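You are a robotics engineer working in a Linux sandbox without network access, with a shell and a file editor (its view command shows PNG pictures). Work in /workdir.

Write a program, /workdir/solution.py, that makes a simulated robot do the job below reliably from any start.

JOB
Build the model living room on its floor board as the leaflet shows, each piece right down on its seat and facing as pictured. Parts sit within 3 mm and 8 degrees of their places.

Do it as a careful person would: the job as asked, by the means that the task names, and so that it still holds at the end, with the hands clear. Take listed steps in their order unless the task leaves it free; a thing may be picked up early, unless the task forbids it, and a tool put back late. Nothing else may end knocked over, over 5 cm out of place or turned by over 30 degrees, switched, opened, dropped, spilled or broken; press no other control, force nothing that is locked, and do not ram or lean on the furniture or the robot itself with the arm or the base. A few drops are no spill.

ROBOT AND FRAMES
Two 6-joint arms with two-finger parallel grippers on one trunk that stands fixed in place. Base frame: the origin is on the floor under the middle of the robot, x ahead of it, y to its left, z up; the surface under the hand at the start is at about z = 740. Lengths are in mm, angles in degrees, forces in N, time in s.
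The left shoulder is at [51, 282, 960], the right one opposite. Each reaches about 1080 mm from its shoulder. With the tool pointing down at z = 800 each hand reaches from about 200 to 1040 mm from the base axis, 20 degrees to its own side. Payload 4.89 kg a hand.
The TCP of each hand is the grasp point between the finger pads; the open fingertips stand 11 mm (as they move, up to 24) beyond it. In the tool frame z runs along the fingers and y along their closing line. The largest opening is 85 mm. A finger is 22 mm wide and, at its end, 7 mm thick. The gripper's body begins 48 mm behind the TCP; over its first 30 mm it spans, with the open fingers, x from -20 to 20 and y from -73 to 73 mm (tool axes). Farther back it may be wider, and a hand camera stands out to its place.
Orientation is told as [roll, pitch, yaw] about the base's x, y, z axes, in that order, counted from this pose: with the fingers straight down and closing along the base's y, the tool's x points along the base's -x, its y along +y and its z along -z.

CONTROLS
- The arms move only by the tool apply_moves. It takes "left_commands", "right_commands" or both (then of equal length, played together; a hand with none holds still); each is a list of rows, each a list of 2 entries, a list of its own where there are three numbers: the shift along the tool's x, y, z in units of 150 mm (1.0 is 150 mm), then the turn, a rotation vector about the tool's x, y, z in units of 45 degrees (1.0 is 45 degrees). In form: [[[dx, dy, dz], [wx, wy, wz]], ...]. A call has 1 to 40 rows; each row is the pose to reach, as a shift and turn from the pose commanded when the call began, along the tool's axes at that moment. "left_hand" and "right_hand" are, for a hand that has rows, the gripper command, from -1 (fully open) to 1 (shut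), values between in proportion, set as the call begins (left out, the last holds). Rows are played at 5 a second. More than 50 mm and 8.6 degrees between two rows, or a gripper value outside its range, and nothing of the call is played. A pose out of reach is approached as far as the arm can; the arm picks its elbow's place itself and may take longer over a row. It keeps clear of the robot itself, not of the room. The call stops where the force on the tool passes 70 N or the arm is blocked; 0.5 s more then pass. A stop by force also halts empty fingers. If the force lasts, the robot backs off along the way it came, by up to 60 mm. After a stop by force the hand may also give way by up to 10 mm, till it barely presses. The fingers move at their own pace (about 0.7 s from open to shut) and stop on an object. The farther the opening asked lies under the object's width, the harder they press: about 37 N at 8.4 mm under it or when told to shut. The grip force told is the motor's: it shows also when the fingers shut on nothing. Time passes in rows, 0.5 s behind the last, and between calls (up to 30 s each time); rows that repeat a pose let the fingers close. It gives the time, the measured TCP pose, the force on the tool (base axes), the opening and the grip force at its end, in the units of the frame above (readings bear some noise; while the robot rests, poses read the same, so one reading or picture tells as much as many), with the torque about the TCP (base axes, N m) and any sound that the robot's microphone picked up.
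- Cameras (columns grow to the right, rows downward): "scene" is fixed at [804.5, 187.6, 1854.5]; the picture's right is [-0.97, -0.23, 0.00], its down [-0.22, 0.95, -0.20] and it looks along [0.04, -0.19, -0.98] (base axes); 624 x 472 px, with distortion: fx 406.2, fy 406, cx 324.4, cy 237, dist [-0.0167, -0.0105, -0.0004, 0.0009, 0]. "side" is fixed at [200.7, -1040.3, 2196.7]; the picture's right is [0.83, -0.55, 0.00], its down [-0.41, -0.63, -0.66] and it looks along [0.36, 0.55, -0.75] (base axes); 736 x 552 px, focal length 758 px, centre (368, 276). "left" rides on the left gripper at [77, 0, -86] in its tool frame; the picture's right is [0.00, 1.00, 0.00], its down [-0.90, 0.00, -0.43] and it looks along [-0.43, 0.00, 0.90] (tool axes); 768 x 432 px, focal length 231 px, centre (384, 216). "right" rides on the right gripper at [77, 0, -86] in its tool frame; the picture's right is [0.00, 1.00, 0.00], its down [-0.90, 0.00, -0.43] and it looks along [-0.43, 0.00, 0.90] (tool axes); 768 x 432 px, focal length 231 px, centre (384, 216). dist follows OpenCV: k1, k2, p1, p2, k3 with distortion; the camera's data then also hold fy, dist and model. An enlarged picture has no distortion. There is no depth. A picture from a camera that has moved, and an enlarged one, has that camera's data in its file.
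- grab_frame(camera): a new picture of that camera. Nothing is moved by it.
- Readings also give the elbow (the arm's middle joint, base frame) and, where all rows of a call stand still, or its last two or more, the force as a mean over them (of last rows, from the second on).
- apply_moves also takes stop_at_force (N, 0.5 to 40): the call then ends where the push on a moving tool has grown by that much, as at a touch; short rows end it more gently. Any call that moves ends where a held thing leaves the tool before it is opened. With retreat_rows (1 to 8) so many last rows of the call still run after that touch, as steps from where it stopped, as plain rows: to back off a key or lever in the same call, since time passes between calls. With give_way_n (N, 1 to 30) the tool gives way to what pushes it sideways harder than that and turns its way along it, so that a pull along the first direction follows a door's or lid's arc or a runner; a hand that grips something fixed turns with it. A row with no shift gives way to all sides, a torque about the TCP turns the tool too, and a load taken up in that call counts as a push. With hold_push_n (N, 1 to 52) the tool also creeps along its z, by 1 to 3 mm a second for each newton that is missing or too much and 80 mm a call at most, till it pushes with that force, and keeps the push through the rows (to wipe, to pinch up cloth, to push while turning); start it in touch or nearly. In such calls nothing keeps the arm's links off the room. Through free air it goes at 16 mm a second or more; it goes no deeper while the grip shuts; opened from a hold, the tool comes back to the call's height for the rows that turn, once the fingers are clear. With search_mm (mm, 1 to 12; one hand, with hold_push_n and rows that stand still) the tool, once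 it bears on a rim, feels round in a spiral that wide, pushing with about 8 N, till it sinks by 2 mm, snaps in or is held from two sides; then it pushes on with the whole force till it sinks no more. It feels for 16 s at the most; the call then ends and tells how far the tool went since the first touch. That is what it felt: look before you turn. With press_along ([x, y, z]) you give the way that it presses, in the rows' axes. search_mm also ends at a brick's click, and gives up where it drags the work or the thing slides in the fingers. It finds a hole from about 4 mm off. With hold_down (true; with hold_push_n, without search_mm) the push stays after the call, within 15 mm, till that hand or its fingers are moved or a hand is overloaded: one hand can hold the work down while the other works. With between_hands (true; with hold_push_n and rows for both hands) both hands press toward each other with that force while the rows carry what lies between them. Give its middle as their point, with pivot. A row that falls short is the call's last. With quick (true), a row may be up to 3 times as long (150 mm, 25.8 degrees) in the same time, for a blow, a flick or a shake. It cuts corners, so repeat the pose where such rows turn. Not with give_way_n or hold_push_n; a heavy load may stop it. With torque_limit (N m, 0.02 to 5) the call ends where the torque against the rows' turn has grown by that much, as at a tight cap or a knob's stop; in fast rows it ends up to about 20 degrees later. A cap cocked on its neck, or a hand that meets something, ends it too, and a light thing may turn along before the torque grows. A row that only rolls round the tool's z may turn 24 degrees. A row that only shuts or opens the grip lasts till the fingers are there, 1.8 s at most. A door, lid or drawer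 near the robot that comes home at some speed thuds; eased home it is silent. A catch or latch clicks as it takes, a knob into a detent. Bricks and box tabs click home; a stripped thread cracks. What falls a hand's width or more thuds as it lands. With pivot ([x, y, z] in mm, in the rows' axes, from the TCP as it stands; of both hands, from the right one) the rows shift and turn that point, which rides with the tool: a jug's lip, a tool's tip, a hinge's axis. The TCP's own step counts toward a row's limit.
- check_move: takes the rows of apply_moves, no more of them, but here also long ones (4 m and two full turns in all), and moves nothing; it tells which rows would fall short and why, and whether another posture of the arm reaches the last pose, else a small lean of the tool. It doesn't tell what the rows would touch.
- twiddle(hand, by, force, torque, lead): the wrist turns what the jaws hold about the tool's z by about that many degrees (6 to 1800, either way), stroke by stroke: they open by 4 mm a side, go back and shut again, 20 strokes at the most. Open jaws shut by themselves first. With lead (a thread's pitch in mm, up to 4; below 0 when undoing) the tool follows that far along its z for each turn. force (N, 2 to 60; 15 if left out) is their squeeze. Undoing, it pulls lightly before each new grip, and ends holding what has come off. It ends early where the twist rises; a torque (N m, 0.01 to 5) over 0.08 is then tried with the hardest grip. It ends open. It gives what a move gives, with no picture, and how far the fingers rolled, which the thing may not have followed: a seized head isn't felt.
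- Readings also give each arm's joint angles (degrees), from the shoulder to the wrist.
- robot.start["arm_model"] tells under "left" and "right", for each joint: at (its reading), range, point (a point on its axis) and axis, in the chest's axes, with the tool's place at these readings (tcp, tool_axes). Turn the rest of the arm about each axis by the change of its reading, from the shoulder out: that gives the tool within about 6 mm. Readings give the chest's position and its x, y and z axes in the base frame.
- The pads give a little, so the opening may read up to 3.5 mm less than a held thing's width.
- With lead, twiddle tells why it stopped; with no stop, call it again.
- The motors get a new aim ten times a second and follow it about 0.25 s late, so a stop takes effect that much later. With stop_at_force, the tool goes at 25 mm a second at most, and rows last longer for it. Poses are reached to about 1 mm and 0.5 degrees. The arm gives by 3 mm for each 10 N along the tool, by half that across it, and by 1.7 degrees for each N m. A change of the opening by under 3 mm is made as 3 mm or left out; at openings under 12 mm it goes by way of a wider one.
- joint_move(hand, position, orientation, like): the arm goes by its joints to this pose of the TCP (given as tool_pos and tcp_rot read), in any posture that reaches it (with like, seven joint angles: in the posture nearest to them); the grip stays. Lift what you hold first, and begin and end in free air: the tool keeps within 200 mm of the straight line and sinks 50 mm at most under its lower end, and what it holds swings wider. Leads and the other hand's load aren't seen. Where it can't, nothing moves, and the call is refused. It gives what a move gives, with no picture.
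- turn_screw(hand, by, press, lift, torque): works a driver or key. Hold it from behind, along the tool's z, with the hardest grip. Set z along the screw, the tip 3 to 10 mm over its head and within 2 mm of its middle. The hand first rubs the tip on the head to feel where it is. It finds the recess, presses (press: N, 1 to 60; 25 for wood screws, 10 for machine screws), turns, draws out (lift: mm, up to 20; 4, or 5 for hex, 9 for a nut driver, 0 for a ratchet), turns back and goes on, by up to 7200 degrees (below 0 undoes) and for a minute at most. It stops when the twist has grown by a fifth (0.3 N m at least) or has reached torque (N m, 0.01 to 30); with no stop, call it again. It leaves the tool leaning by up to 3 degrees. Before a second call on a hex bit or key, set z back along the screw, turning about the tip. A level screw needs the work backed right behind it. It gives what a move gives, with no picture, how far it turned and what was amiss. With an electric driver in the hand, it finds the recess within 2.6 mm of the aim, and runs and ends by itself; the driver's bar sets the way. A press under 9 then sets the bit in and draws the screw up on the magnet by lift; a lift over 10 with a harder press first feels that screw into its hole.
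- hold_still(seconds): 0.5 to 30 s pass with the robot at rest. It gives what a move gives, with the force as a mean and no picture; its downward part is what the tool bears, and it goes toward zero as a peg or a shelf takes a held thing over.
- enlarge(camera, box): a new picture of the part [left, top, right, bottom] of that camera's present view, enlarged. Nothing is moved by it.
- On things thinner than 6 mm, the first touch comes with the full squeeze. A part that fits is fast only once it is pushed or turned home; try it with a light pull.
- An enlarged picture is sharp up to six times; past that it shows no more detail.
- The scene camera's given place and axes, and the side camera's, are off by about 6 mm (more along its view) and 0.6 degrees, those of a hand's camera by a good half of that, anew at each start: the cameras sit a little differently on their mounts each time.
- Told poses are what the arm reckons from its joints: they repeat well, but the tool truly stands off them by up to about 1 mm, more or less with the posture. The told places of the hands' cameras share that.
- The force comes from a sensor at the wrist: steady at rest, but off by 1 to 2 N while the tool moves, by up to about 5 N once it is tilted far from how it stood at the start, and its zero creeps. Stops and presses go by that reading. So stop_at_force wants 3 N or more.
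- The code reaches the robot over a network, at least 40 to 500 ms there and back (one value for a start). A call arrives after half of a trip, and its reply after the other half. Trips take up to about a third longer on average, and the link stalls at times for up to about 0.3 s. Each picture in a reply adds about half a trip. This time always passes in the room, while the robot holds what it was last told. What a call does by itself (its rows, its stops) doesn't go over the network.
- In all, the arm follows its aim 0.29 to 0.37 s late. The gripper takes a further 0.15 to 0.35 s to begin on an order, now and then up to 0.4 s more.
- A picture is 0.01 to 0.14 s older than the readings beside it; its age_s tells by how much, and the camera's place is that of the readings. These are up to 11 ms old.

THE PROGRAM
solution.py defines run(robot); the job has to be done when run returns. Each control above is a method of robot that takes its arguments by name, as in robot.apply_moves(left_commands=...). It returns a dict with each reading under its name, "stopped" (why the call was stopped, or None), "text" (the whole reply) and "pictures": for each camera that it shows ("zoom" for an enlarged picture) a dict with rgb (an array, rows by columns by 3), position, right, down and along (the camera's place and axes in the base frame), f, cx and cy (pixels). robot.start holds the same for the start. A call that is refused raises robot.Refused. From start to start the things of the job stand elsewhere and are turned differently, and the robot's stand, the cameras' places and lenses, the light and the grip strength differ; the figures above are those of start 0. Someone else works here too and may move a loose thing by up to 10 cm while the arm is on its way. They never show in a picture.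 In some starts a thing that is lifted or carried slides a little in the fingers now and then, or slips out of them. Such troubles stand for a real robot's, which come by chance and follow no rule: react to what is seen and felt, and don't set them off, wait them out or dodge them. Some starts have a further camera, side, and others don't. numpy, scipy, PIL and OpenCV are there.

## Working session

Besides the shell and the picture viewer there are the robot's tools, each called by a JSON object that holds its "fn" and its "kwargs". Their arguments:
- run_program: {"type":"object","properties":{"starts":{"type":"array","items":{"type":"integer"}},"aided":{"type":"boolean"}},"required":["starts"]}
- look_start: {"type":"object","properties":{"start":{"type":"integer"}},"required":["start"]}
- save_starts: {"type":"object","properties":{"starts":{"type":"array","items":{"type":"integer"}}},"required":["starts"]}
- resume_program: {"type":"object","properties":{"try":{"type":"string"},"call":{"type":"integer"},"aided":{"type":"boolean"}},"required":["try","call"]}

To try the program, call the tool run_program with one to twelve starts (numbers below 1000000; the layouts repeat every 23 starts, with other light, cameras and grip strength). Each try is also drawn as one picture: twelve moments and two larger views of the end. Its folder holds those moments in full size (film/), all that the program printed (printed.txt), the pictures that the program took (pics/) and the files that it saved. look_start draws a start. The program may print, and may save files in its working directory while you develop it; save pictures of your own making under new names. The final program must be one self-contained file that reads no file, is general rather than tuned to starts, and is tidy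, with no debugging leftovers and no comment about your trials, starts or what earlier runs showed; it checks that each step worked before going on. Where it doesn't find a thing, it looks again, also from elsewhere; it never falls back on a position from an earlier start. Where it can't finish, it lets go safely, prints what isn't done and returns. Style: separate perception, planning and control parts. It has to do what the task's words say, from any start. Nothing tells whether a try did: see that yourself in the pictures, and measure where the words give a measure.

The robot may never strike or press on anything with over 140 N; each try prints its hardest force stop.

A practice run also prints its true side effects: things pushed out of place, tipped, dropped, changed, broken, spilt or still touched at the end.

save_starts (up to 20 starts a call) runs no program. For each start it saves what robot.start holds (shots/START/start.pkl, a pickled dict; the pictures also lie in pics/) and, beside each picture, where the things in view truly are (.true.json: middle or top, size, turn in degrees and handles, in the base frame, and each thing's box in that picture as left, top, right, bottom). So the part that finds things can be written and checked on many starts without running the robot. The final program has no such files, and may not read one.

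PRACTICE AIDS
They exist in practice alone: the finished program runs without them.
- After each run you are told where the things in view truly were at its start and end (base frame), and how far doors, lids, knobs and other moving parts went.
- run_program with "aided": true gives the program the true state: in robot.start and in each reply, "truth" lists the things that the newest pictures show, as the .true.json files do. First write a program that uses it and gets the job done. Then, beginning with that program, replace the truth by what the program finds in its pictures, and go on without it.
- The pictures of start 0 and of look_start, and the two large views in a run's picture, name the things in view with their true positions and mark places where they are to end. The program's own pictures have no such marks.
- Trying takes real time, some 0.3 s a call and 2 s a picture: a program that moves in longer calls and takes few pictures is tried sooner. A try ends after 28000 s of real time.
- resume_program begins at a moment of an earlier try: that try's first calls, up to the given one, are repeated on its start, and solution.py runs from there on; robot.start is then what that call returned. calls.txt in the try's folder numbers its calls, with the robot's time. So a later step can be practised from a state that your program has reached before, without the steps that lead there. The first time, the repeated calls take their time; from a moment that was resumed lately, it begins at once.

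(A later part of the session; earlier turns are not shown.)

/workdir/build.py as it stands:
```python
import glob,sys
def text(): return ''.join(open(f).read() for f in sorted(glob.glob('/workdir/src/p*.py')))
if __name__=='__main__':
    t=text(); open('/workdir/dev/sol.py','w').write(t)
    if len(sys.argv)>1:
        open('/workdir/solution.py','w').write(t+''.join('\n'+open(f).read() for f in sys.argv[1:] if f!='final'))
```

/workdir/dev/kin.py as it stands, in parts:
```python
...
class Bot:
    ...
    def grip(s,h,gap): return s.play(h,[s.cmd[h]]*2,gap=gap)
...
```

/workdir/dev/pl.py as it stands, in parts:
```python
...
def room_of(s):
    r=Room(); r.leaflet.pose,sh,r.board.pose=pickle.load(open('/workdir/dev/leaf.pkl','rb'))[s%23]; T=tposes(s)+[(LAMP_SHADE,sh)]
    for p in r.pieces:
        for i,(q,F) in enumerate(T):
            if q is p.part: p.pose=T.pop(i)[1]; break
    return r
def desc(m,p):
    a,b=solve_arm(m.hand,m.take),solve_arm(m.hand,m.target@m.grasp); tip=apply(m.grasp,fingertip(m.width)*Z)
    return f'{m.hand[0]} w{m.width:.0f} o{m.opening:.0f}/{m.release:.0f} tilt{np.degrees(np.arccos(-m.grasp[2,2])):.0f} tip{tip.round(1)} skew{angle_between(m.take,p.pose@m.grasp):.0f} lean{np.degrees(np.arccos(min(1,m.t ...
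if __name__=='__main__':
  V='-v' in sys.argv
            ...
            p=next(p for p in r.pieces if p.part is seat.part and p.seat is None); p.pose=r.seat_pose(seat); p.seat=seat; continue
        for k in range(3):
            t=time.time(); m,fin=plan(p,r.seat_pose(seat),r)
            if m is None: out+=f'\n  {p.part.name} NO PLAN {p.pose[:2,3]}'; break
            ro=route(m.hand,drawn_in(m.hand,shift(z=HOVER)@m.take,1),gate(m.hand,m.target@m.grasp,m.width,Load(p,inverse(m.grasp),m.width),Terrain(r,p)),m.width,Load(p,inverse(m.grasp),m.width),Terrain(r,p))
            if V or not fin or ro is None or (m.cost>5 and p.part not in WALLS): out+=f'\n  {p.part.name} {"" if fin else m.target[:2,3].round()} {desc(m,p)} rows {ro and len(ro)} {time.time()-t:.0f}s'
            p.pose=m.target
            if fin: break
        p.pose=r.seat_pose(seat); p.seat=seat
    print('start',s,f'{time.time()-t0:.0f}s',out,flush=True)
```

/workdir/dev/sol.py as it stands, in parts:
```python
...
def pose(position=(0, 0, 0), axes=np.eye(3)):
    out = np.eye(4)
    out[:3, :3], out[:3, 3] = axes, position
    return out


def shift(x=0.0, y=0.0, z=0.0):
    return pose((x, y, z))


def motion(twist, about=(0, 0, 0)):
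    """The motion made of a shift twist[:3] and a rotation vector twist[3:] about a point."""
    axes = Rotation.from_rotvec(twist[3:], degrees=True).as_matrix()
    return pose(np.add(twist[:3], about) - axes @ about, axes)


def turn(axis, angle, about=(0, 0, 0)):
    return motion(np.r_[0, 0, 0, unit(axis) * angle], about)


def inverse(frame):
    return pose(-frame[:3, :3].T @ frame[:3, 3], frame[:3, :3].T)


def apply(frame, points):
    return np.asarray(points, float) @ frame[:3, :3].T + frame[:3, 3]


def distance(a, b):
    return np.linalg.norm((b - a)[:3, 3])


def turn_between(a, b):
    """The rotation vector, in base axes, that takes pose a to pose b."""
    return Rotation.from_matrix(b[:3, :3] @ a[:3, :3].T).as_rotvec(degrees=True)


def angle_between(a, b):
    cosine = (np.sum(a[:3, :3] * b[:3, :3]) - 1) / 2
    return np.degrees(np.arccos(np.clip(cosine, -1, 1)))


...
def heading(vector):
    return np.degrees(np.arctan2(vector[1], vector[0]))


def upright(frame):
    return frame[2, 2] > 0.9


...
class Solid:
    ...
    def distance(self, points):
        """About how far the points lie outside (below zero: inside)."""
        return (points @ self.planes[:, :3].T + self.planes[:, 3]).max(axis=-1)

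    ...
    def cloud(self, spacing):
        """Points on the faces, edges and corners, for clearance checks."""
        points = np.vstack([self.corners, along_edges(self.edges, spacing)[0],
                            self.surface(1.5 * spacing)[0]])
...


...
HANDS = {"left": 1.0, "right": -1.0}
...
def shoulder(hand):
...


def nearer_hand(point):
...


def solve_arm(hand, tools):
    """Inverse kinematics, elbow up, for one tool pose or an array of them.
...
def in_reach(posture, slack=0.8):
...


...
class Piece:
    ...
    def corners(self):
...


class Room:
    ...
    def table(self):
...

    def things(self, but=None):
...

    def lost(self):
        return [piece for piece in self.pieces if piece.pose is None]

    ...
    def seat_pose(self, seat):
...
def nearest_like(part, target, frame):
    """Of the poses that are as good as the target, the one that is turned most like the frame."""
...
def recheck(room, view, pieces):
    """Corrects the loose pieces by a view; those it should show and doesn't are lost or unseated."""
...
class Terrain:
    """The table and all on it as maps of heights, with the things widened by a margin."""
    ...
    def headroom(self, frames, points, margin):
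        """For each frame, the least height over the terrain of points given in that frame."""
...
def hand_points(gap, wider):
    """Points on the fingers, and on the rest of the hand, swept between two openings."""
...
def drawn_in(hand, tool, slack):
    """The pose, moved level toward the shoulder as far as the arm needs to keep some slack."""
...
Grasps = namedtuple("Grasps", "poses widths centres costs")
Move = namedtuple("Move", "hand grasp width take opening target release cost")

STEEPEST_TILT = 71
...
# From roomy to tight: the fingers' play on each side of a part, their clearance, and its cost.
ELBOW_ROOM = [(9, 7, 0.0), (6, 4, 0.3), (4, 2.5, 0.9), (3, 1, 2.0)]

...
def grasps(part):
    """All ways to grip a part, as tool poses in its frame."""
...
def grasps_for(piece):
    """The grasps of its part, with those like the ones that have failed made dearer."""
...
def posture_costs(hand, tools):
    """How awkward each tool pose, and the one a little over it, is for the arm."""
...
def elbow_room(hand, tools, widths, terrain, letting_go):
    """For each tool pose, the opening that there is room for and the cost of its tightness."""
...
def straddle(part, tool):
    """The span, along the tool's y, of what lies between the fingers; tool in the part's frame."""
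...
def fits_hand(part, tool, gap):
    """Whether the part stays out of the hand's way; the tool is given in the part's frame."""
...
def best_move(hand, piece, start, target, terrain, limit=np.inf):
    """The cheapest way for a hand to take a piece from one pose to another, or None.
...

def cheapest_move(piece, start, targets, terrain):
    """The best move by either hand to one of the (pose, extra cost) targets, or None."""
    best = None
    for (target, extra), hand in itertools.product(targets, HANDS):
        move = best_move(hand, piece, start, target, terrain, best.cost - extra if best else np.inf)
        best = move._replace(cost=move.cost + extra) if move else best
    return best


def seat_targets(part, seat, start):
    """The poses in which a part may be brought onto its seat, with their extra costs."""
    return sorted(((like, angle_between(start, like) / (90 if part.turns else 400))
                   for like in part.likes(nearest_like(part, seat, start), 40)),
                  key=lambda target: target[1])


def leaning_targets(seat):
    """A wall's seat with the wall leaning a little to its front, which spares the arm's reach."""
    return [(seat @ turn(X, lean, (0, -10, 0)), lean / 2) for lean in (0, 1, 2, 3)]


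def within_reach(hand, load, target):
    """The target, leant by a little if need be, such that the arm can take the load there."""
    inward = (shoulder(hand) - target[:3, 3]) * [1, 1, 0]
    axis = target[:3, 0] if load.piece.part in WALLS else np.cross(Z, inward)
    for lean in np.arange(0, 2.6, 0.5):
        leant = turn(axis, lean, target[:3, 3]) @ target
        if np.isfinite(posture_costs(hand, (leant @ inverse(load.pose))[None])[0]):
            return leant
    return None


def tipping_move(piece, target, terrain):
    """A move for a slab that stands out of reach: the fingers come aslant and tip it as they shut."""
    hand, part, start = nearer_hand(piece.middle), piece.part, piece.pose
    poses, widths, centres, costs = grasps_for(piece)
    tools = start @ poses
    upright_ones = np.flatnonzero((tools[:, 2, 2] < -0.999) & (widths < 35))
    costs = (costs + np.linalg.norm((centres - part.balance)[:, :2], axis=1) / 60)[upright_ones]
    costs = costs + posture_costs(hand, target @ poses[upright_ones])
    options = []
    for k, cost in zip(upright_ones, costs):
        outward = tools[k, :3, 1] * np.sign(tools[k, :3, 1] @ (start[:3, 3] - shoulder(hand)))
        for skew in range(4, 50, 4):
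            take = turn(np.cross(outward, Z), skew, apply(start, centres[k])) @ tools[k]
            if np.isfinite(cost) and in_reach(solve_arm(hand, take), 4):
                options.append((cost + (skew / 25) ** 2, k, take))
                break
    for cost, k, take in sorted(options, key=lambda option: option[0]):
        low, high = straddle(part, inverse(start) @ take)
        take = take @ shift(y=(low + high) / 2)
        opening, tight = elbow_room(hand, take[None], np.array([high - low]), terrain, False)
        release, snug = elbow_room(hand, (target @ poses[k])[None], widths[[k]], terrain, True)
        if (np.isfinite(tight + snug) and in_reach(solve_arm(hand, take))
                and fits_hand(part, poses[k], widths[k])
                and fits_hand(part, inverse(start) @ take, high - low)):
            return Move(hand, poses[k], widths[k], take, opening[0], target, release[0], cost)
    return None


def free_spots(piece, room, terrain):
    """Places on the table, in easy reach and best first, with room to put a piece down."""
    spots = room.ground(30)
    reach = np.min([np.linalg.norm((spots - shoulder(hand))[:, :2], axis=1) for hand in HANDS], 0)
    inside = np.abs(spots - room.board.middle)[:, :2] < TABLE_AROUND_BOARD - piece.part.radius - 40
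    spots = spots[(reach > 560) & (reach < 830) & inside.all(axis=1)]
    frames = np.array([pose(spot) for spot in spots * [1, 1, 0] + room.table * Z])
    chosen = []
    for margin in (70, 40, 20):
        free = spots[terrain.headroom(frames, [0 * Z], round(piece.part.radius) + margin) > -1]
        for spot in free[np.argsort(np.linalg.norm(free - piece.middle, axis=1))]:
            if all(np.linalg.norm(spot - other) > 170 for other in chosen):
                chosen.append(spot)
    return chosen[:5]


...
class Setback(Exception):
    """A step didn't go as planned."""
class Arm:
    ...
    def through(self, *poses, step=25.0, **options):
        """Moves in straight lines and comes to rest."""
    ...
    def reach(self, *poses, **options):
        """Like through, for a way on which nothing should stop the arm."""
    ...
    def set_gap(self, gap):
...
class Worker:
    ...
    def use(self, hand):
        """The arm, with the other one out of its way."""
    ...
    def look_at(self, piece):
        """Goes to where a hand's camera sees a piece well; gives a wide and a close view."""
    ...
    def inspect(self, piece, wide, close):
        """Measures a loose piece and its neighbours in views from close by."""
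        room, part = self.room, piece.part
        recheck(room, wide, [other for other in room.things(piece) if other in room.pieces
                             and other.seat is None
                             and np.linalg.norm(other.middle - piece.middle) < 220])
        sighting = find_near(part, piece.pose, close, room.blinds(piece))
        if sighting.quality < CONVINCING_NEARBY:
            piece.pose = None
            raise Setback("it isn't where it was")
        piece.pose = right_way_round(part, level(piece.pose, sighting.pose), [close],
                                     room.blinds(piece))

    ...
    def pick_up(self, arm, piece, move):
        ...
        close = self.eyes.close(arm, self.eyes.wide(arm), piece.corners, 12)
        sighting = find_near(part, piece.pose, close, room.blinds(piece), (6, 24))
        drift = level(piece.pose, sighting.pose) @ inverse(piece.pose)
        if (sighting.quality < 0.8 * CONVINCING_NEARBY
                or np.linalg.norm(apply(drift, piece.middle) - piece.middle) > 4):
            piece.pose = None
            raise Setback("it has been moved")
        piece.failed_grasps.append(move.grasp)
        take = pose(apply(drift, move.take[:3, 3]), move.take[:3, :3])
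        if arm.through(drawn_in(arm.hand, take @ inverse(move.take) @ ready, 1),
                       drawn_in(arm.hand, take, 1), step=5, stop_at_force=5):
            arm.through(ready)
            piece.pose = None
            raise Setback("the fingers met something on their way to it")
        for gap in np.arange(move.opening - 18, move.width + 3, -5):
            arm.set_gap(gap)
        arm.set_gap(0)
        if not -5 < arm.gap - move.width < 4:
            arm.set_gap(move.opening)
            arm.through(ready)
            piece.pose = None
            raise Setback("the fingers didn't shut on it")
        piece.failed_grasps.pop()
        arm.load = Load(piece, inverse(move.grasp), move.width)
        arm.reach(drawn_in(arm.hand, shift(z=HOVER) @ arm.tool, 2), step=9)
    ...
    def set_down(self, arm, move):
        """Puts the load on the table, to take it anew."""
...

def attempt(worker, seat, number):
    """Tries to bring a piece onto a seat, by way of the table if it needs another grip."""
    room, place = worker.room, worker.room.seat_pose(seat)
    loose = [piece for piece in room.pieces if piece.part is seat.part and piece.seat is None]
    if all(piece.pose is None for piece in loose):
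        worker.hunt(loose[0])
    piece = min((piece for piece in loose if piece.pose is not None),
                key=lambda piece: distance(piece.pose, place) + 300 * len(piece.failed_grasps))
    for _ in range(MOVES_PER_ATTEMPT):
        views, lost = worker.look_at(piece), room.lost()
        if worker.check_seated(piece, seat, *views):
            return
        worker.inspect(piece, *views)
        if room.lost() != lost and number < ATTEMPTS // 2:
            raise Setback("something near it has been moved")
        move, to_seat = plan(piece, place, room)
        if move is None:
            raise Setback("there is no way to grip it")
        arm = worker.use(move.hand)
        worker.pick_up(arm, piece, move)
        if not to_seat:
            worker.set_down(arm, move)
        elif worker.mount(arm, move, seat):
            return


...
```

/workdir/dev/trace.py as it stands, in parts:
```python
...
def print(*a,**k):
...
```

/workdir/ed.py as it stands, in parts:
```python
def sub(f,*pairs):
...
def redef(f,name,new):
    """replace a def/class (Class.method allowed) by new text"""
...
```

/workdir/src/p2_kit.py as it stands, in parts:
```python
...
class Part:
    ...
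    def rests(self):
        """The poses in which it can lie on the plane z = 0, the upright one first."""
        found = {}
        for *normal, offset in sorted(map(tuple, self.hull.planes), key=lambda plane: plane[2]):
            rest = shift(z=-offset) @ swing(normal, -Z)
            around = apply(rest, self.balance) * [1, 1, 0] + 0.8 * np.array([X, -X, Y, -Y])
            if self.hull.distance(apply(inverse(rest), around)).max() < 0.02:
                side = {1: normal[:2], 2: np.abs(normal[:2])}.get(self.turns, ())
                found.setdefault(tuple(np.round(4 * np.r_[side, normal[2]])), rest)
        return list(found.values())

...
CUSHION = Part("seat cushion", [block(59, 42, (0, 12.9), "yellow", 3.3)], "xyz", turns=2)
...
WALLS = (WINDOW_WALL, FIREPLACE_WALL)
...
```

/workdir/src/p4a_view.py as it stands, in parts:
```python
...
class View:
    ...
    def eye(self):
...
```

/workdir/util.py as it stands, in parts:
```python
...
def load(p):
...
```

```bash
cd /workdir && python3 - <<'E'
from ed import *
sub('p5','''Move = namedtuple("Move", "hand grasp width take opening target release cost")
''','''# closing: the (tool pose, opening) stages by which the fingers tip a part before they grip it.
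Move = namedtuple("Move", "hand grasp width take opening target release cost closing",
                  defaults=[()])
''')
redef('p5','cheapest_move','''
def cheapest_move(piece, start, targets, terrain):
    """The best move by either hand to one of the (pose, extra cost) targets, or None."""
    best = None
    for (target, extra), hand in itertools.product(targets, HANDS):
        limit = best.cost - extra if best else np.inf
        move = limit > 0 and best_move(hand, piece, start, target, terrain, limit)
        best = move._replace(cost=move.cost + extra) if move else best
    return best
''')
redef('p5','seat_targets','''
def like_targets(part, place, start):
    """The poses that are as good as a place, with the costs of turning a part to them."""
    return sorted(((like, angle_between(start, like) / (90 if part.turns else 400))
                   for like in part.likes(nearest_like(part, place, start), 40)),
                  key=lambda target: target[1])
''')
redef('p5','leaning_targets','''
def leant(target, lean):
    """A target with its top leaning a little toward the robot, which spares the arm's reach."""
    return turn(Y, -lean, target[:3, 3] - 10 * X) @ target
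''')
redef('p5','within_reach','''
def within_reach(hand, load, target):
    """The target, leant by a little if need be, such that the arm can take the load there."""
    targets = np.array([leant(target, lean) for lean in np.arange(0, 2.6, 0.5)])
    costs = posture_costs(hand, targets @ inverse(load.pose))
    return next(iter(targets[np.isfinite(costs)]), None)
''')
redef('p5','tipping_move','''
def tilted_into_reach(hand, tool, axis, about):
    """The tool pose, tilted as little as brings it within reach, or None."""
    tools = np.array([turn(axis, tilt, about) @ tool for tilt in range(2, 50, 2)])
    return next(iter(tools[in_reach(solve_arm(hand, tools), 5)]), None)


def tipped_clear(hand, piece, grasp, centre, outward, terrain):
    """The tool pose in which a tipped slab has most room: its foot slid out or its top drawn in."""
    pulls = [pose(-outward * way) @ piece.pose for way in range(0, 46, 5)]
    tools = [tilted_into_reach(hand, pulled @ grasp, np.cross(outward, Z), apply(pulled, centre))
             for pulled in pulls]
    for margin, tool in itertools.product((18, 12, 8, 5, 2), tools):
        if tool is not None:
            slab = tool @ inverse(grasp)
            if ((slab - piece.pose)[:3, 3] @ outward > -3
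                    and terrain.headroom(slab, piece.part.cloud, margin) > -3):
                return tool
    return None


def tipping_move(piece, target, terrain):
    """A move for a slab that stands out of reach: the fingers come aslant and tip it as they shut."""
    hand, part, start = nearer_hand(piece.middle), piece.part, piece.pose
    poses, widths, centres, costs = grasps_for(piece)
    plumb = np.flatnonzero(((start @ poses)[:, 2, 2] < -0.999) & (widths < 35))
    costs = costs + np.linalg.norm((centres - part.balance)[:, :2], axis=1) / 60
    costs, options = costs[plumb] + posture_costs(hand, target @ poses[plumb]), []
    for k, cost in zip(plumb[np.isfinite(costs)], costs[np.isfinite(costs)]):
        tool = start @ poses[k]
        outward = tool[:3, 1] * np.sign(tool[:3, 1] @ (start[:3, 3] - shoulder(hand)))
        take = tilted_into_reach(hand, tool, np.cross(outward, Z), apply(start, centres[k]))
        if take is not None:
            options.append((cost + (angle_between(tool, take) / 25) ** 2, k, take, outward))
    for cost, k, take, outward in sorted(options, key=lambda option: option[0])[:150]:
        low, high = straddle(part, inverse(start) @ take)
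        take = take @ shift(y=(low + high) / 2)
        opening, tight = elbow_room(hand, take[None], np.array([high - low]), terrain, False)
        release, snug = elbow_room(hand, (target @ poses[k])[None], widths[[k]], terrain, True)
        if not (np.isfinite(tight + snug) and in_reach(solve_arm(hand, take))
                and fits_hand(part, poses[k], widths[k])
                and fits_hand(part, inverse(start) @ take, high - low)):
            continue
        shut = tipped_clear(hand, piece, poses[k], centres[k], outward, terrain)
        if shut is not None:
            shares = np.linspace(0, 1, max(2, int((high - low - widths[k]) / 3.5) + 1))
            closing = [(between(take, shut, share), np.interp(share, (0, 1), (high - low, widths[k])))
                       for share in shares]
            return Move(hand, poses[k], widths[k], take, opening[0], target, release[0], cost, closing)
    return None
''')
redef('p1','line','''
def between(a, b, share):
    return motion(share * np.r_[b[:3, 3] - a[:3, 3], turn_between(a, b)], a[:3, 3]) @ a


def line(a, b, step, step_angle):
    """Evenly spaced poses from a (left out) to b."""
    count = int(np.ceil(max(distance(a, b) / step, angle_between(a, b) / step_angle, 1)))
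    return [between(a, b, k / count) for k in range(1, count + 1)]
''')
redef('p5','plan','''
def move_to_seat(piece, start, seat, terrain):
    """The best move onto a seat, or None; with start None, whichever way it could be gripped."""
    likes = like_targets(piece.part, seat, piece.pose if start is None else start)
    price = 0.5 if piece.part in WALLS else 2.0
    targets = [(leant(like, lean), extra + price * lean) for lean in range(4) for like, extra in likes]
    return cheapest_move(piece, start, targets, terrain)


def move_to_stop(piece, stop, terrain):
    return (cheapest_move(piece, piece.pose, like_targets(piece.part, stop, piece.pose), terrain)
            or tipping_move(piece, stop, terrain))


def move_to_rest(piece, start, spot, rest, terrain):
    targets = [(pose(spot) @ turn(Z, angle) @ rest, 0) for angle in range(0, 360, 60)]
    return cheapest_move(piece, start, targets, terrain)


def clearing_move(piece, room):
    """A move to a free part of the table; it turns a fallen piece upright, or half-way there."""
    terrain = Terrain(room, piece)
    spots = free_spots(piece, room, terrain)[:3]
    if upright(piece.pose):
        moves = (move_to_stop(piece, pose(spot) @ turn(Z, -90), terrain) for spot in spots)
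        return next(filter(None, moves), None)
    for spot, rest in itertools.product(spots, piece.part.rests()):
        move = move_to_rest(piece, piece.pose, spot, rest, terrain)
        if move and (upright(rest) or move_to_rest(piece, move.target, spot, np.eye(4), terrain)):
            return move
    return None


def plan(piece, seat, room):
    """The next move for a piece and whether it leads to the seat or only to a better grip.

    With no move, it tells whether the seat (and not the piece's own place) lacks the room.
    """
    terrain = Terrain(room, piece)
    ideal, direct = (move_to_seat(piece, start, seat, terrain) for start in (None, piece.pose))
    if ideal is None or direct and direct.cost < ideal.cost + 4.5:
        return direct, True
    clearing = clearing_move(piece, room)
    spots = free_spots(piece, room, terrain) if clearing and upright(piece.pose) else []
    for spot, angle in itertools.product(spots, (0, -45, 45, -90, 90)):
        stop = pose(spot) @ turn(Z, heading(seat[:3, 0]) + angle)
        onward = move_to_seat(piece, stop, seat, terrain)
        move = onward and onward.cost < ideal.cost + 4 and move_to_stop(piece, stop, terrain)
        if move and not (direct and direct.cost < max(move.cost, onward.cost) + 1.5):
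            return move, False
    return (direct, True) if direct else (clearing, False)


def in_the_way(piece, place, room):
    """The loose piece that takes most room from a piece at a place, or None."""
    def crowding(other):
        apart = other.corners[:, None, :2] - apply(place, piece.part.cloud[::5])[:, :2]
        inside = other.part.hull.distance(apply(inverse(other.pose) @ place, piece.part.cloud))
        nearest = min(np.linalg.norm(apart, axis=2).min(), inside.min())
        return other.corners[:, 2].max() - place[2, 3] + 30 - nearest

    loose = [other for other in room.loose() if other is not piece and crowding(other) > 0]
    return max(loose, key=crowding, default=None)
''')
sub('p4b','''    def lost(self):''','''    def loose(self):
        return [piece for piece in self.pieces if piece.pose is not None and piece.seat is None]

    def lost(self):''')
sub('p6','''        recheck(room, wide, [other for other in room.things(piece) if other in room.pieces
                             and other.seat is None
                             and np.linalg.norm(other.middle - piece.middle) < 220])
''','''        recheck(room, wide, [other for other in room.loose()
                             if 0 < distance(other.pose, piece.pose) < 220])
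''','''        take = pose(apply(drift, move.take[:3, 3]), move.take[:3, :3])
        if arm.through(drawn_in(arm.hand, take @ inverse(move.take) @ ready, 1),
                       drawn_in(arm.hand, take, 1), step=5, stop_at_force=5):
''','''        nudge = pose(apply(drift, move.take[:3, 3]) - move.take[:3, 3])
        if arm.through(*(drawn_in(arm.hand, nudge @ tool, 1) for tool in (ready, move.take)),
                       step=5, stop_at_force=5):
''','''        for gap in np.arange(move.opening - 18, move.width + 3, -5):
            arm.set_gap(gap)
''','''        for tool, gap in move.closing:
            arm.through(drawn_in(arm.hand, nudge @ tool, 1), step=3, stop_at_force=12)
            arm.set_gap(gap + 3)
''')
sub('p7','''        if move is None:
            raise Setback("there is no way to grip it")
        arm = worker.use(move.hand)
''','''        if move is None:
            clear_away(worker, in_the_way(piece, place if to_seat else piece.pose, room))
            continue
        arm = worker.use(move.hand)
''','''def attempt(''','''def clear_away(worker, piece):
    """Puts a piece that is in the way somewhere else on the table."""
    if piece is None:
        raise Setback("there is no way to grip it")
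    worker.inspect(piece, *worker.look_at(piece))
    move = clearing_move(piece, worker.room)
    if move is None:
        raise Setback(f"the {piece.part.name} is in the way and can't be gripped")
    arm = worker.use(move.hand)
    worker.pick_up(arm, piece, move)
    worker.set_down(arm, move)


def attempt(''')
sub('dev/pl.py',"""            if m is None: out+=f'\\n  {p.part.name} NO PLAN {p.pose[:2,3]}'; break
""","""            if m is None:
                b=in_the_way(p,r.seat_pose(seat) if fin else p.pose,r); m=b and clearing_move(b,r)
                if not m: out+=f'\\n  {p.part.name} NO PLAN {fin} {p.pose[:2,3]} {b and b.part.name}'; break
                out+=f'\\n  {p.part.name} CLEAR {b.part.name} {m.target[:2,3].round()} {desc(m,b)} {time.time()-t:.0f}s'; b.pose=m.target; continue
""","for k in range(3):","for k in range(5):","c{m.cost:.1f}'\n","c{m.cost:.1f}'+(f' pull{distance(m.take,m.closing[-1][0]):.0f}' if m.closing else '')\n")
E
python3 build.py; (python3 dev/pl.py 1 4 7 9 0 2 3 5 6 8 10 11 > tmp/pl_a.txt 2>&1 &) ; timeout 560 python3 dev/pl.py 21 22 12 13 14 15 16 17 18 19 20 > tmp/pl_b.txt 2>&1;  cat tmp/pl_a.txt tmp/pl_b.txt | grep -E "start|NO PLAN|None|CLEAR|pull[1-9][0-9]|Error" | cut -c1-170
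```

```text
start 1 50s 
  sofa back CLEAR window wall [806. 313.] l w20 o48/31 tilt0 tip[-12.    0.   87.3] skew22 lean0 sl10/164 j6 -84/-93 c1.3 pull14 8s
start 4 24s 
  sofa back CLEAR window wall [771. 314.] l w20 o48/31 tilt0 tip[-12.    0.   87.3] skew20 lean0 sl7/198 j6 -84/-93 c1.2 pull1 8s
start 7 34s 
  sofa back CLEAR window wall [775. 314.] l w20 o47/31 tilt0 tip[-12.    0.   87.3] skew18 lean0 sl10/194 j6 -86/-93 c1.0 pull1 8s
  sideboard CLEAR fireplace wall [595. 194.] r w20 o51/31 tilt0 tip[ 0.   0.  93.3] skew16 lean0 sl10/100 j6 -93/-51 c0.9 pull4 8s
start 9 21s 
  sideboard CLEAR fireplace wall [595. 195.] r w20 o51/31 tilt0 tip[ 0.   0.  93.3] skew16 lean0 sl10/99 j6 -97/-51 c0.9 pull6 5s
start 0 18s 
start 2 17s 
start 3 24s 
  seat cushion CLEAR window wall [656. 227.] l w20 o48/31 tilt0 tip[-12.    0.   87.3] skew20 lean0 sl12/292 j6 -94/-86 c1.1 pull4 2s
  seat cushion CLEAR sofa arm [626.  17.] l w58 o76/69 tilt0 tip[0.  0.  3.9] skew0 lean0 sl64/234 j6 99/114 c0.6 2s
  seat cushion NO PLAN False [969. 153.] None
  sideboard CLEAR fireplace wall [ 626. -373.] r w20 o51/31 tilt0 tip[ 0.   0.  93.3] skew16 lean0 sl12/344 j6 84/81 c1.0 pull4 8s
start 5 17s 
start 6 24s 
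  window wall [865. 315.] l w20 o52/31 tilt0 tip[12.   0.  87.3] skew28 lean0 sl7/102 j6 72/89 c1.8 pull27 rows 10 2s
start 21 38s 
start 22 25s 
  trunk CLEAR fireplace wall [596. 198.] r w20 o53/31 tilt0 tip[ 8.   0.  93.3] skew20 lean0 sl10/103 j6 -93/-51 c1.3 pull4 5s
start 12 16s 
start 13 23s 
  trunk CLEAR fireplace wall [598. 195.] r w20 o53/31 tilt0 tip[ 0.   0.  93.3] skew20 lean0 sl13/97 j6 -95/-51 c1.1 pull10 5s
  window wall [868. 315.] l w20 o49/31 tilt0 tip[-12.    0.   87.3] skew24 lean0 sl9/102 j6 -92/-93 c1.4 pull13 rows 8 2s
start 14 19s 
start 15 22s 
start 16 16s 
  fireplace wall [ 715. -436.] r w20 o56/31 tilt0 tip[ 0.   0.  93.3] skew30 lean0 sl11/258 j6 65/77 c2.0 pull29 rows 18 2s
start 17 20s 
  window wall [864. 314.] l w20 o49/31 tilt0 tip[-12.    0.   87.3] skew24 lean0 sl7/106 j6 -85/-93 c1.4 pull23 rows 9 2s
start 18 16s 
start 19 20s 
  window wall [865. 316.] l w20 o48/31 tilt0 tip[-12.    0.   87.3] skew22 lean0 sl9/105 j6 -86/-93 c1.3 pull23 rows 9 2s
start 20 19s 
  window wall [865. 316.] l w20 o48/31 tilt0 tip[-12.    0.   87.3] skew22 lean0 sl6/105 j6 -88/-93 c1.3 pull19 rows 9 2s
```

```bash
cd /workdir && python3 - <<'E'
from ed import *
sub('p5',"(3, 1, 2.0)]","(3, 1, 2.0), (2, 0.4, 3.5)]",
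'''    chosen = []
    for margin in (70, 40, 20):
        free = spots[terrain.headroom(frames, [0 * Z], round(piece.part.radius) + margin) > -1]
        for spot in free[np.argsort(np.linalg.norm(free - piece.middle, axis=1))]:
            if all(np.linalg.norm(spot - other) > 170 for other in chosen):
                chosen.append(spot)
    return chosen[:5]
''','''    radius = np.hypot(*piece.part.size[:2]) / 2 if upright(piece.pose) else piece.part.radius
    roomy = sum(terrain.headroom(frames, [0 * Z], round(radius) + margin) > -1
                for margin in (70, 45, 25))
    costs, chosen = np.linalg.norm(spots - piece.middle, axis=1) - 110 * roomy, []
    for k in np.argsort(costs):
        if roomy[k] and all(np.linalg.norm(spots[k] - other) > 150 for other in chosen):
            chosen.append(spots[k])
    return chosen[:6]
''')
sub('p2','''                found.setdefault(tuple(np.round(4 * np.r_[side, normal[2]])), rest)
''','''                centred = pose(apply(rest, self.middle) * [-1, -1, 0]) @ rest
                found.setdefault(tuple(np.round(4 * np.r_[side, normal[2]])), centred)
''')
E
python3 build.py; python3 dev/pl.py 3 9 | cut -c1-150; python3 build.py dev/trace.py
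```

```text
start 3 59s 
  seat cushion CLEAR window wall [656. 257.] l w20 o48/31 tilt0 tip[-12.    0.   87.3] skew20 lean0 sl12/299 j6 -94/-88 c1.1 pull4 10s
  seat cushion CLEAR sofa arm [626.  47.] l w58 o76/69 tilt0 tip[0.  0.  3.9] skew0 lean0 sl64/251 j6 99/112 c0.6 6s
  seat cushion NO PLAN False [969. 153.] None
  sideboard CLEAR fireplace wall [ 626. -343.] r w20 o51/31 tilt0 tip[ 0.   0.  93.3] skew16 lean0 sl12/341 j6 84/84 c1.0 pull4 18s
start 9 28s 
  seat cushion [685. 225.] l w59 o77/70 tilt0 tip[-0.  -0.   3.4] skew0 lean0 sl22/274 j6 14/6 c2.3 rows 12 5s
  sideboard CLEAR fireplace wall [ 805. -375.] r w20 o51/31 tilt0 tip[ 0.   0.  93.3] skew16 lean0 sl10/167 j6 83/83 c1.0 pull6 5s
  window wall [865. 285.] l w20 o57/31 tilt0 tip[16.   0.  84.3] skew32 lean0 sl8/97 j6 59/91 c2.2 pull3 rows 9 2s
```

```bash
cd /workdir && python3 - <<'E'
import sys; sys.path.insert(0,'dev')
from top import *
r=room_of(3)
p=[p for p in r.pieces if p.part is CUSHION and p.pose[0,3]>960][0]; print(heading(p.pose[:3,0]),r.board.pose[:3,3],p.corners[:,1].min())
T=Terrain(r,p); poses,w,c,cost=grasps(CUSHION); pc=posture_costs('left',p.pose@poses); ok=np.isfinite(pc); print(ok.sum(),np.unique(w[ok]))
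tools=p.pose@poses[ok]; tilt=np.degrees(np.arccos(-tools[:,2,2])).round()
f,b=hand_points(59.,63.)
hf,hb=T.headroom(tools,f,.4),T.headroom(tools,b,7)
for t in np.unique(tilt): m=tilt==t; print(t,m.sum(),hf[m].max().round(1),hb[m].max().round(1),end=' | ')
E
```

```text
-94.0 [865.96 -72.78 740.  ] 122.33717093206417
1176 [59.]
5.0 38 1.0 21.1 | 10.0 79 -1.5 19.1 | 15.0 80 -2.4 16.9 | 20.0 85 -1.8 15.8 | 25.0 90 -1.2 13.1 | 30.0 77 -5.2 10.1 | 35.0 87 -4.3 7.0 | 40.0 104 -2.6 5.2 | 45.0 90 -4.0 1.7 | 50.0 97 -1.0 -5.7 | 55.0 87 -4.4 -17.9 | 60.0 88 -0.1 -28.5 | 65.0 96 -0.5 -39.8 | 70.0 78 0.6 -50.1 | 
```

{"fn": "run_program", "kwargs": {"starts": [24,26,29,32,40,44]}}

```text
start 24: the program ran to its end; ended at 1036 s after 625 calls; force stops 0; side effects: none; picture: runs/011_start24/film.png
truly, at the start (base frame, mm): model window wall middle [1043.0, 231.0, 797.0], turned -87.0 degrees; model fireplace wall middle [1069.0, -388.0, 797.0], turned -70.0 degrees; model sofa base middle [724.0, 249.0, 759.0], turned -92.0 degrees; model sofa arm middle [852.0, 387.0, 753.0], turned -83.0 degrees; model seat cushion middle [855.0, 183.0, 746.0], turned -115.0 degrees; model sofa arm middle [942.0, 331.0, 753.0], turned -86.0 degrees; model seat cushion middle [924.0, 240.0, 746.0], turned -90.0 degrees; model sofa back middle [986.0, 221.0, 761.0], turned -102.0 degrees; model coffee table middle [660.0, -229.0, 760.0], turned -56.0 degrees; model sideboard middle [976.0, -341.0, 775.0], turned -72.0 degrees; model armchair middle [664.0, -360.0, 766.0], turned -94.0 degrees; model trunk middle [898.0, -525.0, 755.0], turned -97.0 degrees; model pouffe middle [772.0, -342.0, 755.0], turned -78.0 degrees; model side table middle [799.0, -418.0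, 762.0], turned -79.0 degrees; model tree middle [965.0, -481.0, 772.0], turned -93.0 degrees; model lamp stand middle [881.0, -311.0, 788.0], turned -87.0 degrees
truly, at the end (base frame, mm): model window wall middle [980.0, -5.0, 817.0], turned -90.0 degrees; model fireplace wall middle [1057.0, -392.0, 751.0], turned -70.0 degrees; model sofa base middle [895.0, -29.0, 774.0], turned -90.0 degrees; model sofa arm middle [895.0, 40.0, 801.0], turned -90.0 degrees; model seat cushion middle [888.0, -59.0, 794.0], turned -89.0 degrees; model sofa arm middle [895.0, -98.0, 801.0], turned -90.0 degrees; model seat cushion middle [888.0, 1.0, 794.0], turned -90.0 degrees; model sofa back middle [917.0, -29.0, 809.0], turned -90.0 degrees; model coffee table middle [797.0, -30.0, 775.0], turned -90.0 degrees; model sideboard middle [805.0, -232.0, 795.0], turned 0.0 degrees; model armchair middle [830.0, -150.0, 786.0], turned -180.0 degrees; model trunk middle [757.0, -140.0, 775.0], turned -90.0 degrees; model pouffe middle [795.0, 71.0, 775.0], turned -77.0 degrees; model side table middle [910.0, -147.0, 782.0], turned -79.0 degrees; model tree middle [920.0, -225.0, 792.0], turned -94.0 degrees; model lamp stand middle [920.0, 78.0, 808.0], turned -91.0 degrees
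fireplace wall: the fingers didn't shut on it
fireplace wall: there is no way to grip it
fireplace wall: there is no way to grip it
fireplace wall: there is no way to grip it
fireplace wall: there is no way to grip it
fireplace wall: there is no way to grip it
fireplace wall: there is no way to grip it
fireplace wall: there is no way to grip it
fireplace wall: there is no way to grip it
fireplace wall: there is no way to grip it
fireplace wall: there is no way to grip it
fireplace wall: there is no way to grip it
Not in place: fireplace wall.
end calls 625 pics 366 t 1028.0 real 1531 cpu 393

start 26: the program ran to its end; ended at 2436 s after 1524 calls; force stops 0; side effects: model shade broken; picture: runs/011_start26/film.png
truly, at the start (base frame, mm): model window wall middle [1035.0, 234.0, 797.0], turned -96.0 degrees; model fireplace wall middle [1034.0, -360.0, 797.0], turned -89.0 degrees; model sofa base middle [700.0, 257.0, 759.0], turned -125.0 degrees; model sofa arm middle [836.0, 337.0, 753.0], turned -101.0 degrees; model seat cushion middle [830.0, 237.0, 746.0], turned -91.0 degrees; model sofa arm middle [888.0, 179.0, 753.0], turned -88.0 degrees; model seat cushion middle [969.0, 153.0, 746.0], turned -94.0 degrees; model sofa back middle [918.0, 316.0, 761.0], turned -105.0 degrees; model coffee table middle [671.0, -284.0, 760.0], turned -73.0 degrees; model sideboard middle [963.0, -357.0, 775.0], turned -90.0 degrees; model armchair middle [759.0, -474.0, 766.0], turned -73.0 degrees; model trunk middle [976.0, -459.0, 755.0], turned -122.0 degrees; model pouffe middle [823.0, -310.0, 755.0], turned -102.0 degrees; model side table middle [802.0, -385.0, 762.0], turned -61.0 degrees; model tree middle [836.0, -479.0,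 772.0], turned -97.0 degrees; model lamp stand middle [905.0, -304.0, 788.0], turned -115.0 degrees
truly, at the end (base frame, mm): model window wall middle [980.0, -6.0, 817.0], turned -90.0 degrees; model fireplace wall middle [627.0, -375.0, 806.0], turned -7.0 degrees; model sofa base middle [895.0, -30.0, 774.0], turned -90.0 degrees; model sofa arm middle [836.0, 337.0, 753.0], turned -101.0 degrees; model seat cushion middle [830.0, 237.0, 746.0], turned -91.0 degrees; model sofa arm middle [888.0, 179.0, 753.0], turned -88.0 degrees; model seat cushion middle [969.0, 153.0, 746.0], turned -94.0 degrees; model sofa back middle [917.0, -30.0, 809.0], turned -90.0 degrees; model coffee table middle [797.0, -29.0, 775.0], turned -90.0 degrees; model sideboard middle [805.0, -231.0, 795.0], turned 180.0 degrees; model armchair middle [830.0, -149.0, 786.0], turned 180.0 degrees; model trunk middle [757.0, -139.0, 775.0], turned -90.0 degrees; model pouffe middle [795.0, 71.0, 775.0], turned -102.0 degrees; model side table middle [910.0, -146.0, 782.0], turned -61.0 degrees; model tree middle [920.0, -224.0, 792.0], turned -98.0 degrees; model lamp stand middle [920.0, 78.0, 808.0], turned -89.0 degrees
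ofa arm is in the way and can't be gripped
sofa arm: the seat cushion is in the way and can't be gripped
sofa arm: the seat cushion is in the way and can't be gripped
fireplace wall: it isn't where it was
window wall: it has been moved
lamp shade: the fingers didn't shut on it
fireplace wall: it isn't where it was
window wall: it has been moved
lamp shade: it has been moved
fireplace wall: it isn't where it was
lamp shade: the fingers didn't shut on it
fireplace wall: it isn't where it was
lamp shade: it isn't where it was
fireplace wall: it isn't where it was
lamp shade: the fingers didn't shut on it
fireplace wall: it isn't where it was
lamp shade: it isn't where it was
seat cushion: there is no way to grip it
seat cushion: there is no way to grip it
sofa arm: the seat cushion is in the way and can't be gripped
sofa arm: the seat cushion is in the way and can't be gripped
seat cushion: there is no way to grip it
seat cushion: there is no way to grip it
sofa arm: the seat cushion is in the way and can't be gripped
sofa arm: the seat cushion is in the way and can't be gripped
seat cushion: there is no way to grip it
seat cushion: there is no way to grip it
sofa arm: the seat cushion is in the way and can't be gripped
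sofa arm: the seat cushion is in the way and can't be gripped
seat cushion: there is no way to grip it
seat cushion: there is no way to grip it
sofa arm: the seat cushion is in the way and can't be gripped
sofa arm: the seat cushion is in the way and can't be gripped
seat cushion: there is no way to grip it
seat cushion: there is no way to grip it
sofa arm: the seat cushion is in the way and can't be gripped
sofa arm: the seat cushion is in the way and can't be gripped
seat cushion: there is no way to grip it
seat cushion: there is no way to grip it
sofa arm: the seat cushion is in the way and can't be gripped
sofa arm: the seat cushion is in the way and can't be gripped
fireplace wall: it isn't where it was
lamp shade: it has been moved
fireplace wall: it isn't where it was
lamp shade: the fingers didn't shut on it
fireplace wall: it isn't where it was
lamp shade: it has been moved
fireplace wall: it isn't where it was
lamp shade: it isn't where it was
fireplace wall: it isn't where it was
lamp shade: the fingers didn't shut on it
fireplace wall: it isn't where it was
lamp shade: it isn't where it was
Not in place: seat cushion, seat cushion, sofa arm, sofa arm, fireplace wall, lamp shade.
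end calls 1524 pics 1138 t 2429.4 real 3599 cpu 1491

start 29: the program ran to its end; ended at 960 s after 499 calls; force stops 0; side effects: none; picture: runs/011_start29/film.png
truly, at the start (base frame, mm): model window wall middle [1074.0, 252.0, 797.0], turned -110.0 degrees; model fireplace wall middle [1068.0, -418.0, 797.0], turned -118.0 degrees; model sofa base middle [732.0, 270.0, 759.0], turned -71.0 degrees; model sofa arm middle [940.0, 352.0, 753.0], turned -76.0 degrees; model seat cushion middle [833.0, 177.0, 746.0], turned -96.0 degrees; model sofa arm middle [888.0, 270.0, 753.0], turned -107.0 degrees; model seat cushion middle [916.0, 184.0, 746.0], turned -86.0 degrees; model sofa back middle [975.0, 246.0, 761.0], turned -98.0 degrees; model coffee table middle [734.0, -358.0, 760.0], turned -115.0 degrees; model sideboard middle [967.0, -358.0, 775.0], turned -97.0 degrees; model armchair middle [768.0, -517.0, 766.0], turned -102.0 degrees; model trunk middle [963.0, -521.0, 755.0], turned -54.0 degrees; model pouffe middle [834.0, -296.0, 755.0], turned -88.0 degrees; model side table middle [842.0, -400.0, 762.0], turned -71.0 degrees; model tree middle [859.0, -505.0, 772.0], turned -88.0 degrees; model lamp stand middle [895.0, -328.0, 788.0], turned -71.0 degrees
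truly, at the end (base frame, mm): model window wall middle [980.0, -6.0, 817.0], turned -90.0 degrees; model fireplace wall middle [976.0, -182.0, 817.0], turned -90.0 degrees; model sofa base middle [895.0, -30.0, 774.0], turned -90.0 degrees; model sofa arm middle [894.0, 40.0, 801.0], turned -90.0 degrees; model seat cushion middle [887.0, -60.0, 794.0], turned -90.0 degrees; model sofa arm middle [895.0, -99.0, 801.0], turned 90.0 degrees; model seat cushion middle [887.0, 1.0, 794.0], turned -90.0 degrees; model sofa back middle [916.0, -30.0, 809.0], turned -90.0 degrees; model coffee table middle [797.0, -29.0, 775.0], turned -90.0 degrees; model sideboard middle [805.0, -231.0, 795.0], turned -180.0 degrees; model armchair middle [830.0, -149.0, 786.0], turned 180.0 degrees; model trunk middle [757.0, -140.0, 775.0], turned -90.0 degrees; model pouffe middle [795.0, 70.0, 775.0], turned -87.0 degrees; model side table middle [910.0, -147.0, 782.0], turned -71.0 degrees; model tree middle [920.0, -225.0, 792.0], turned -87.0 degrees; model lamp stand middle [920.0, 78.0, 808.0], turned -90.0 degrees
sofa arm: it can't be put down as it is held
sofa arm: it has been moved
The model is built.
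end calls 499 pics 252 t 954.4 real 1146 cpu 148

start 32: the program ran to its end; ended at 740 s after 470 calls; force stops 0; side effects: none; picture: runs/011_start32/film.png
truly, at the start (base frame, mm): model window wall middle [1089.0, 294.0, 797.0], turned -121.0 degrees; model fireplace wall middle [1038.0, -402.0, 797.0], turned -90.0 degrees; model sofa base middle [649.0, 141.0, 759.0], turned -119.0 degrees; model sofa arm middle [866.0, 333.0, 753.0], turned -112.0 degrees; model seat cushion middle [821.0, 209.0, 746.0], turned -99.0 degrees; model sofa arm middle [769.0, 316.0, 753.0], turned -112.0 degrees; model seat cushion middle [938.0, 204.0, 746.0], turned -81.0 degrees; model sofa back middle [951.0, 346.0, 761.0], turned -102.0 degrees; model coffee table middle [652.0, -325.0, 760.0], turned -95.0 degrees; model sideboard middle [985.0, -381.0, 775.0], turned -94.0 degrees; model armchair middle [703.0, -483.0, 766.0], turned -109.0 degrees; model trunk middle [907.0, -524.0, 755.0], turned -101.0 degrees; model pouffe middle [730.0, -309.0, 755.0], turned -77.0 degrees; model side table middle [800.0, -420.0, 762.0], turned -87.0 degrees; model tree middle [817.0, -498.0, 772.0], turned -104.0 degrees; model lamp stand middle [854.0, -330.0, 788.0], turned -88.0 degrees
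truly, at the end (base frame, mm): model window wall middle [980.0, -6.0, 817.0], turned -90.0 degrees; model fireplace wall middle [977.0, -183.0, 817.0], turned -90.0 degrees; model sofa base middle [895.0, -30.0, 774.0], turned -90.0 degrees; model sofa arm middle [895.0, -99.0, 801.0], turned -90.0 degrees; model seat cushion middle [888.0, 1.0, 794.0], turned -90.0 degrees; model sofa arm middle [895.0, 39.0, 801.0], turned -90.0 degrees; model seat cushion middle [888.0, -60.0, 794.0], turned -90.0 degrees; model sofa back middle [917.0, -30.0, 809.0], turned -90.0 degrees; model coffee table middle [797.0, -30.0, 775.0], turned -90.0 degrees; model sideboard middle [805.0, -232.0, 795.0], turned 180.0 degrees; model armchair middle [830.0, -150.0, 786.0], turned -180.0 degrees; model trunk middle [757.0, -140.0, 775.0], turned -90.0 degrees; model pouffe middle [795.0, 70.0, 775.0], turned -77.0 degrees; model side table middle [910.0, -147.0, 782.0], turned -87.0 degrees; model tree middle [920.0, -225.0, 792.0], turned -104.0 degrees; model lamp stand middle [920.0, 78.0, 808.0], turned -91.0 degrees
seat cushion: it has been moved
The model is built.
end calls 470 pics 230 t 738.6 real 1006 cpu 139

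start 40: the program ran to its end; ended at 1824 s after 981 calls; force stops 0; side effects: model shade broken; picture: runs/011_start40/film.png
truly, at the start (base frame, mm): model window wall middle [1029.0, 135.0, 797.0], turned -93.0 degrees; model fireplace wall middle [1080.0, -383.0, 797.0], turned -107.0 degrees; model sofa base middle [647.0, 198.0, 759.0], turned -98.0 degrees; model sofa arm middle [725.0, 338.0, 753.0], turned -85.0 degrees; model seat cushion middle [848.0, 167.0, 746.0], turned -81.0 degrees; model sofa arm middle [929.0, 260.0, 753.0], turned -66.0 degrees; model seat cushion middle [934.0, 191.0, 746.0], turned -70.0 degrees; model sofa back middle [1027.0, 331.0, 761.0], turned -57.0 degrees; model coffee table middle [754.0, -346.0, 760.0], turned -96.0 degrees; model sideboard middle [981.0, -370.0, 775.0], turned -93.0 degrees; model armchair middle [648.0, -480.0, 766.0], turned -64.0 degrees; model trunk middle [926.0, -536.0, 755.0], turned -122.0 degrees; model pouffe middle [837.0, -332.0, 755.0], turned -89.0 degrees; model side table middle [826.0, -401.0, 762.0], turned -91.0 degrees; model tree middle [848.0, -494.0, 772.0], turned -54.0 degrees; model lamp stand middle [914.0, -342.0, 788.0], turned -87.0 degrees
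truly, at the end (base frame, mm): model window wall middle [982.0, 142.0, 765.0], turned -75.0 degrees; model fireplace wall middle [1085.0, -385.0, 751.0], turned -107.0 degrees; model sofa base middle [895.0, -29.0, 774.0], turned -90.0 degrees; model sofa arm middle [895.0, 40.0, 801.0], turned -88.0 degrees; model seat cushion middle [888.0, -59.0, 794.0], turned -90.0 degrees; model sofa arm middle [896.0, -98.0, 801.0], turned -90.0 degrees; model seat cushion middle [888.0, 1.0, 794.0], turned -90.0 degrees; model sofa back middle [917.0, -29.0, 809.0], turned -90.0 degrees; model coffee table middle [797.0, -29.0, 775.0], turned -90.0 degrees; model sideboard middle [805.0, -232.0, 795.0], turned 180.0 degrees; model armchair middle [830.0, -149.0, 786.0], turned -180.0 degrees; model trunk middle [757.0, -139.0, 775.0], turned -89.0 degrees; model pouffe middle [795.0, 70.0, 775.0], turned -89.0 degrees; model side table middle [910.0, -147.0, 782.0], turned -91.0 degrees; model tree middle [921.0, -225.0, 792.0], turned -54.0 degrees; model lamp stand middle [920.0, 78.0, 808.0], turned -90.0 degrees
pouffe: the window wall is in the way and can't be gripped
pouffe: the window wall is in the way and can't be gripped
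pouffe: the window wall is in the way and can't be gripped
pouffe: the window wall is in the way and can't be gripped
pouffe: the window wall is in the way and can't be gripped
pouffe: the window wall is in the way and can't be gripped
fireplace wall: the fingers didn't shut on it
window wall: it isn't where it was
lamp shade: the fingers didn't shut on it
fireplace wall: there is no way to grip it
window wall: there is no way to grip it
lamp shade: there is no way to grip it
fireplace wall: there is no way to grip it
window wall: there is no way to grip it
lamp shade: there is no way to grip it
fireplace wall: there is no way to grip it
window wall: there is no way to grip it
lamp shade: there is no way to grip it
fireplace wall: there is no way to grip it
window wall: there is no way to grip it
lamp shade: there is no way to grip it
fireplace wall: there is no way to grip it
window wall: there is no way to grip it
lamp shade: there is no way to grip it
fireplace wall: there is no way to grip it
window wall: there is no way to grip it
lamp shade: there is no way to grip it
fireplace wall: there is no way to grip it
window wall: there is no way to grip it
lamp shade: there is no way to grip it
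fireplace wall: there is no way to grip it
window wall: there is no way to grip it
lamp shade: there is no way to grip it
fireplace wall: there is no way to grip it
window wall: there is no way to grip it
lamp shade: there is no way to grip it
fireplace wall: there is no way to grip it
window wall: there is no way to grip it
lamp shade: there is no way to grip it
fireplace wall: there is no way to grip it
window wall: there is no way to grip it
lamp shade: there is no way to grip it
Not in place: fireplace wall, window wall, lamp shade.
end calls 981 pics 707 t 1817.7 real 2818 cpu 1229

start 44: the program ran to its end; ended at 1187 s after 743 calls; force stops 0; side effects: model shade broken; picture: runs/011_start44/film.png
truly, at the start (base frame, mm): model window wall middle [1120.0, 370.0, 797.0], turned -85.0 degrees; model fireplace wall middle [1085.0, -297.0, 797.0], turned -90.0 degrees; model sofa base middle [670.0, 238.0, 759.0], turned -94.0 degrees; model sofa arm middle [856.0, 344.0, 753.0], turned -116.0 degrees; model seat cushion middle [765.0, 319.0, 746.0], turned -100.0 degrees; model sofa arm middle [783.0, 416.0, 753.0], turned -56.0 degrees; model seat cushion middle [937.0, 325.0, 746.0], turned -102.0 degrees; model sofa back middle [940.0, 456.0, 761.0], turned -77.0 degrees; model coffee table middle [771.0, -272.0, 760.0], turned -86.0 degrees; model sideboard middle [986.0, -276.0, 775.0], turned -83.0 degrees; model armchair middle [648.0, -361.0, 766.0], turned -103.0 degrees; model trunk middle [977.0, -373.0, 755.0], turned -85.0 degrees; model pouffe middle [856.0, -205.0, 755.0], turned -86.0 degrees; model side table middle [839.0, -275.0, 762.0], turned -97.0 degrees; model tree middle [889.0, -403.0, 772.0],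 turned -110.0 degrees; model lamp stand middle [927.0, -258.0, 788.0], turned -96.0 degrees
truly, at the end (base frame, mm): model window wall middle [980.0, 94.0, 817.0], turned -90.0 degrees; model fireplace wall middle [1086.0, -297.0, 751.0], turned -90.0 degrees; model sofa base middle [895.0, 70.0, 774.0], turned -90.0 degrees; model sofa arm middle [895.0, 1.0, 801.0], turned -90.0 degrees; model seat cushion middle [887.0, 100.0, 794.0], turned -90.0 degrees; model sofa arm middle [895.0, 139.0, 801.0], turned -90.0 degrees; model seat cushion middle [888.0, 40.0, 794.0], turned -90.0 degrees; model sofa back middle [917.0, 70.0, 809.0], turned -90.0 degrees; model coffee table middle [797.0, 70.0, 775.0], turned -90.0 degrees; model sideboard middle [805.0, -132.0, 795.0], turned -180.0 degrees; model armchair middle [830.0, -50.0, 786.0], turned -180.0 degrees; model trunk middle [757.0, -40.0, 775.0], turned -89.0 degrees; model pouffe middle [795.0, 170.0, 775.0], turned -86.0 degrees; model side table middle [910.0, -47.0, 782.0], turned -97.0 degrees; model tree middle [920.0, -125.0, 792.0], turned -109.0 degrees; model lamp stand middle [920.0, 178.0, 808.0], turned -91.0 degrees
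fireplace wall: the fingers didn't shut on it
lamp shade: the fingers didn't shut on it
fireplace wall: there is no way to grip it
lamp shade: it isn't where it was
fireplace wall: there is no way to grip it
lamp shade: it isn't where it was
fireplace wall: there is no way to grip it
lamp shade: there is no way to grip it
fireplace wall: there is no way to grip it
lamp shade: there is no way to grip it
fireplace wall: there is no way to grip it
lamp shade: it isn't where it was
fireplace wall: there is no way to grip it
lamp shade: there is no way to grip it
fireplace wall: there is no way to grip it
lamp shade: there is no way to grip it
fireplace wall: there is no way to grip it
lamp shade: it isn't where it was
fireplace wall: there is no way to grip it
lamp shade: it isn't where it was
fireplace wall: there is no way to grip it
lamp shade: it isn't where it was
fireplace wall: there is no way to grip it
lamp shade: it isn't where it was
Not in place: fireplace wall, lamp shade.
end calls 743 pics 485 t 1180.2 real 1735 cpu 521
```

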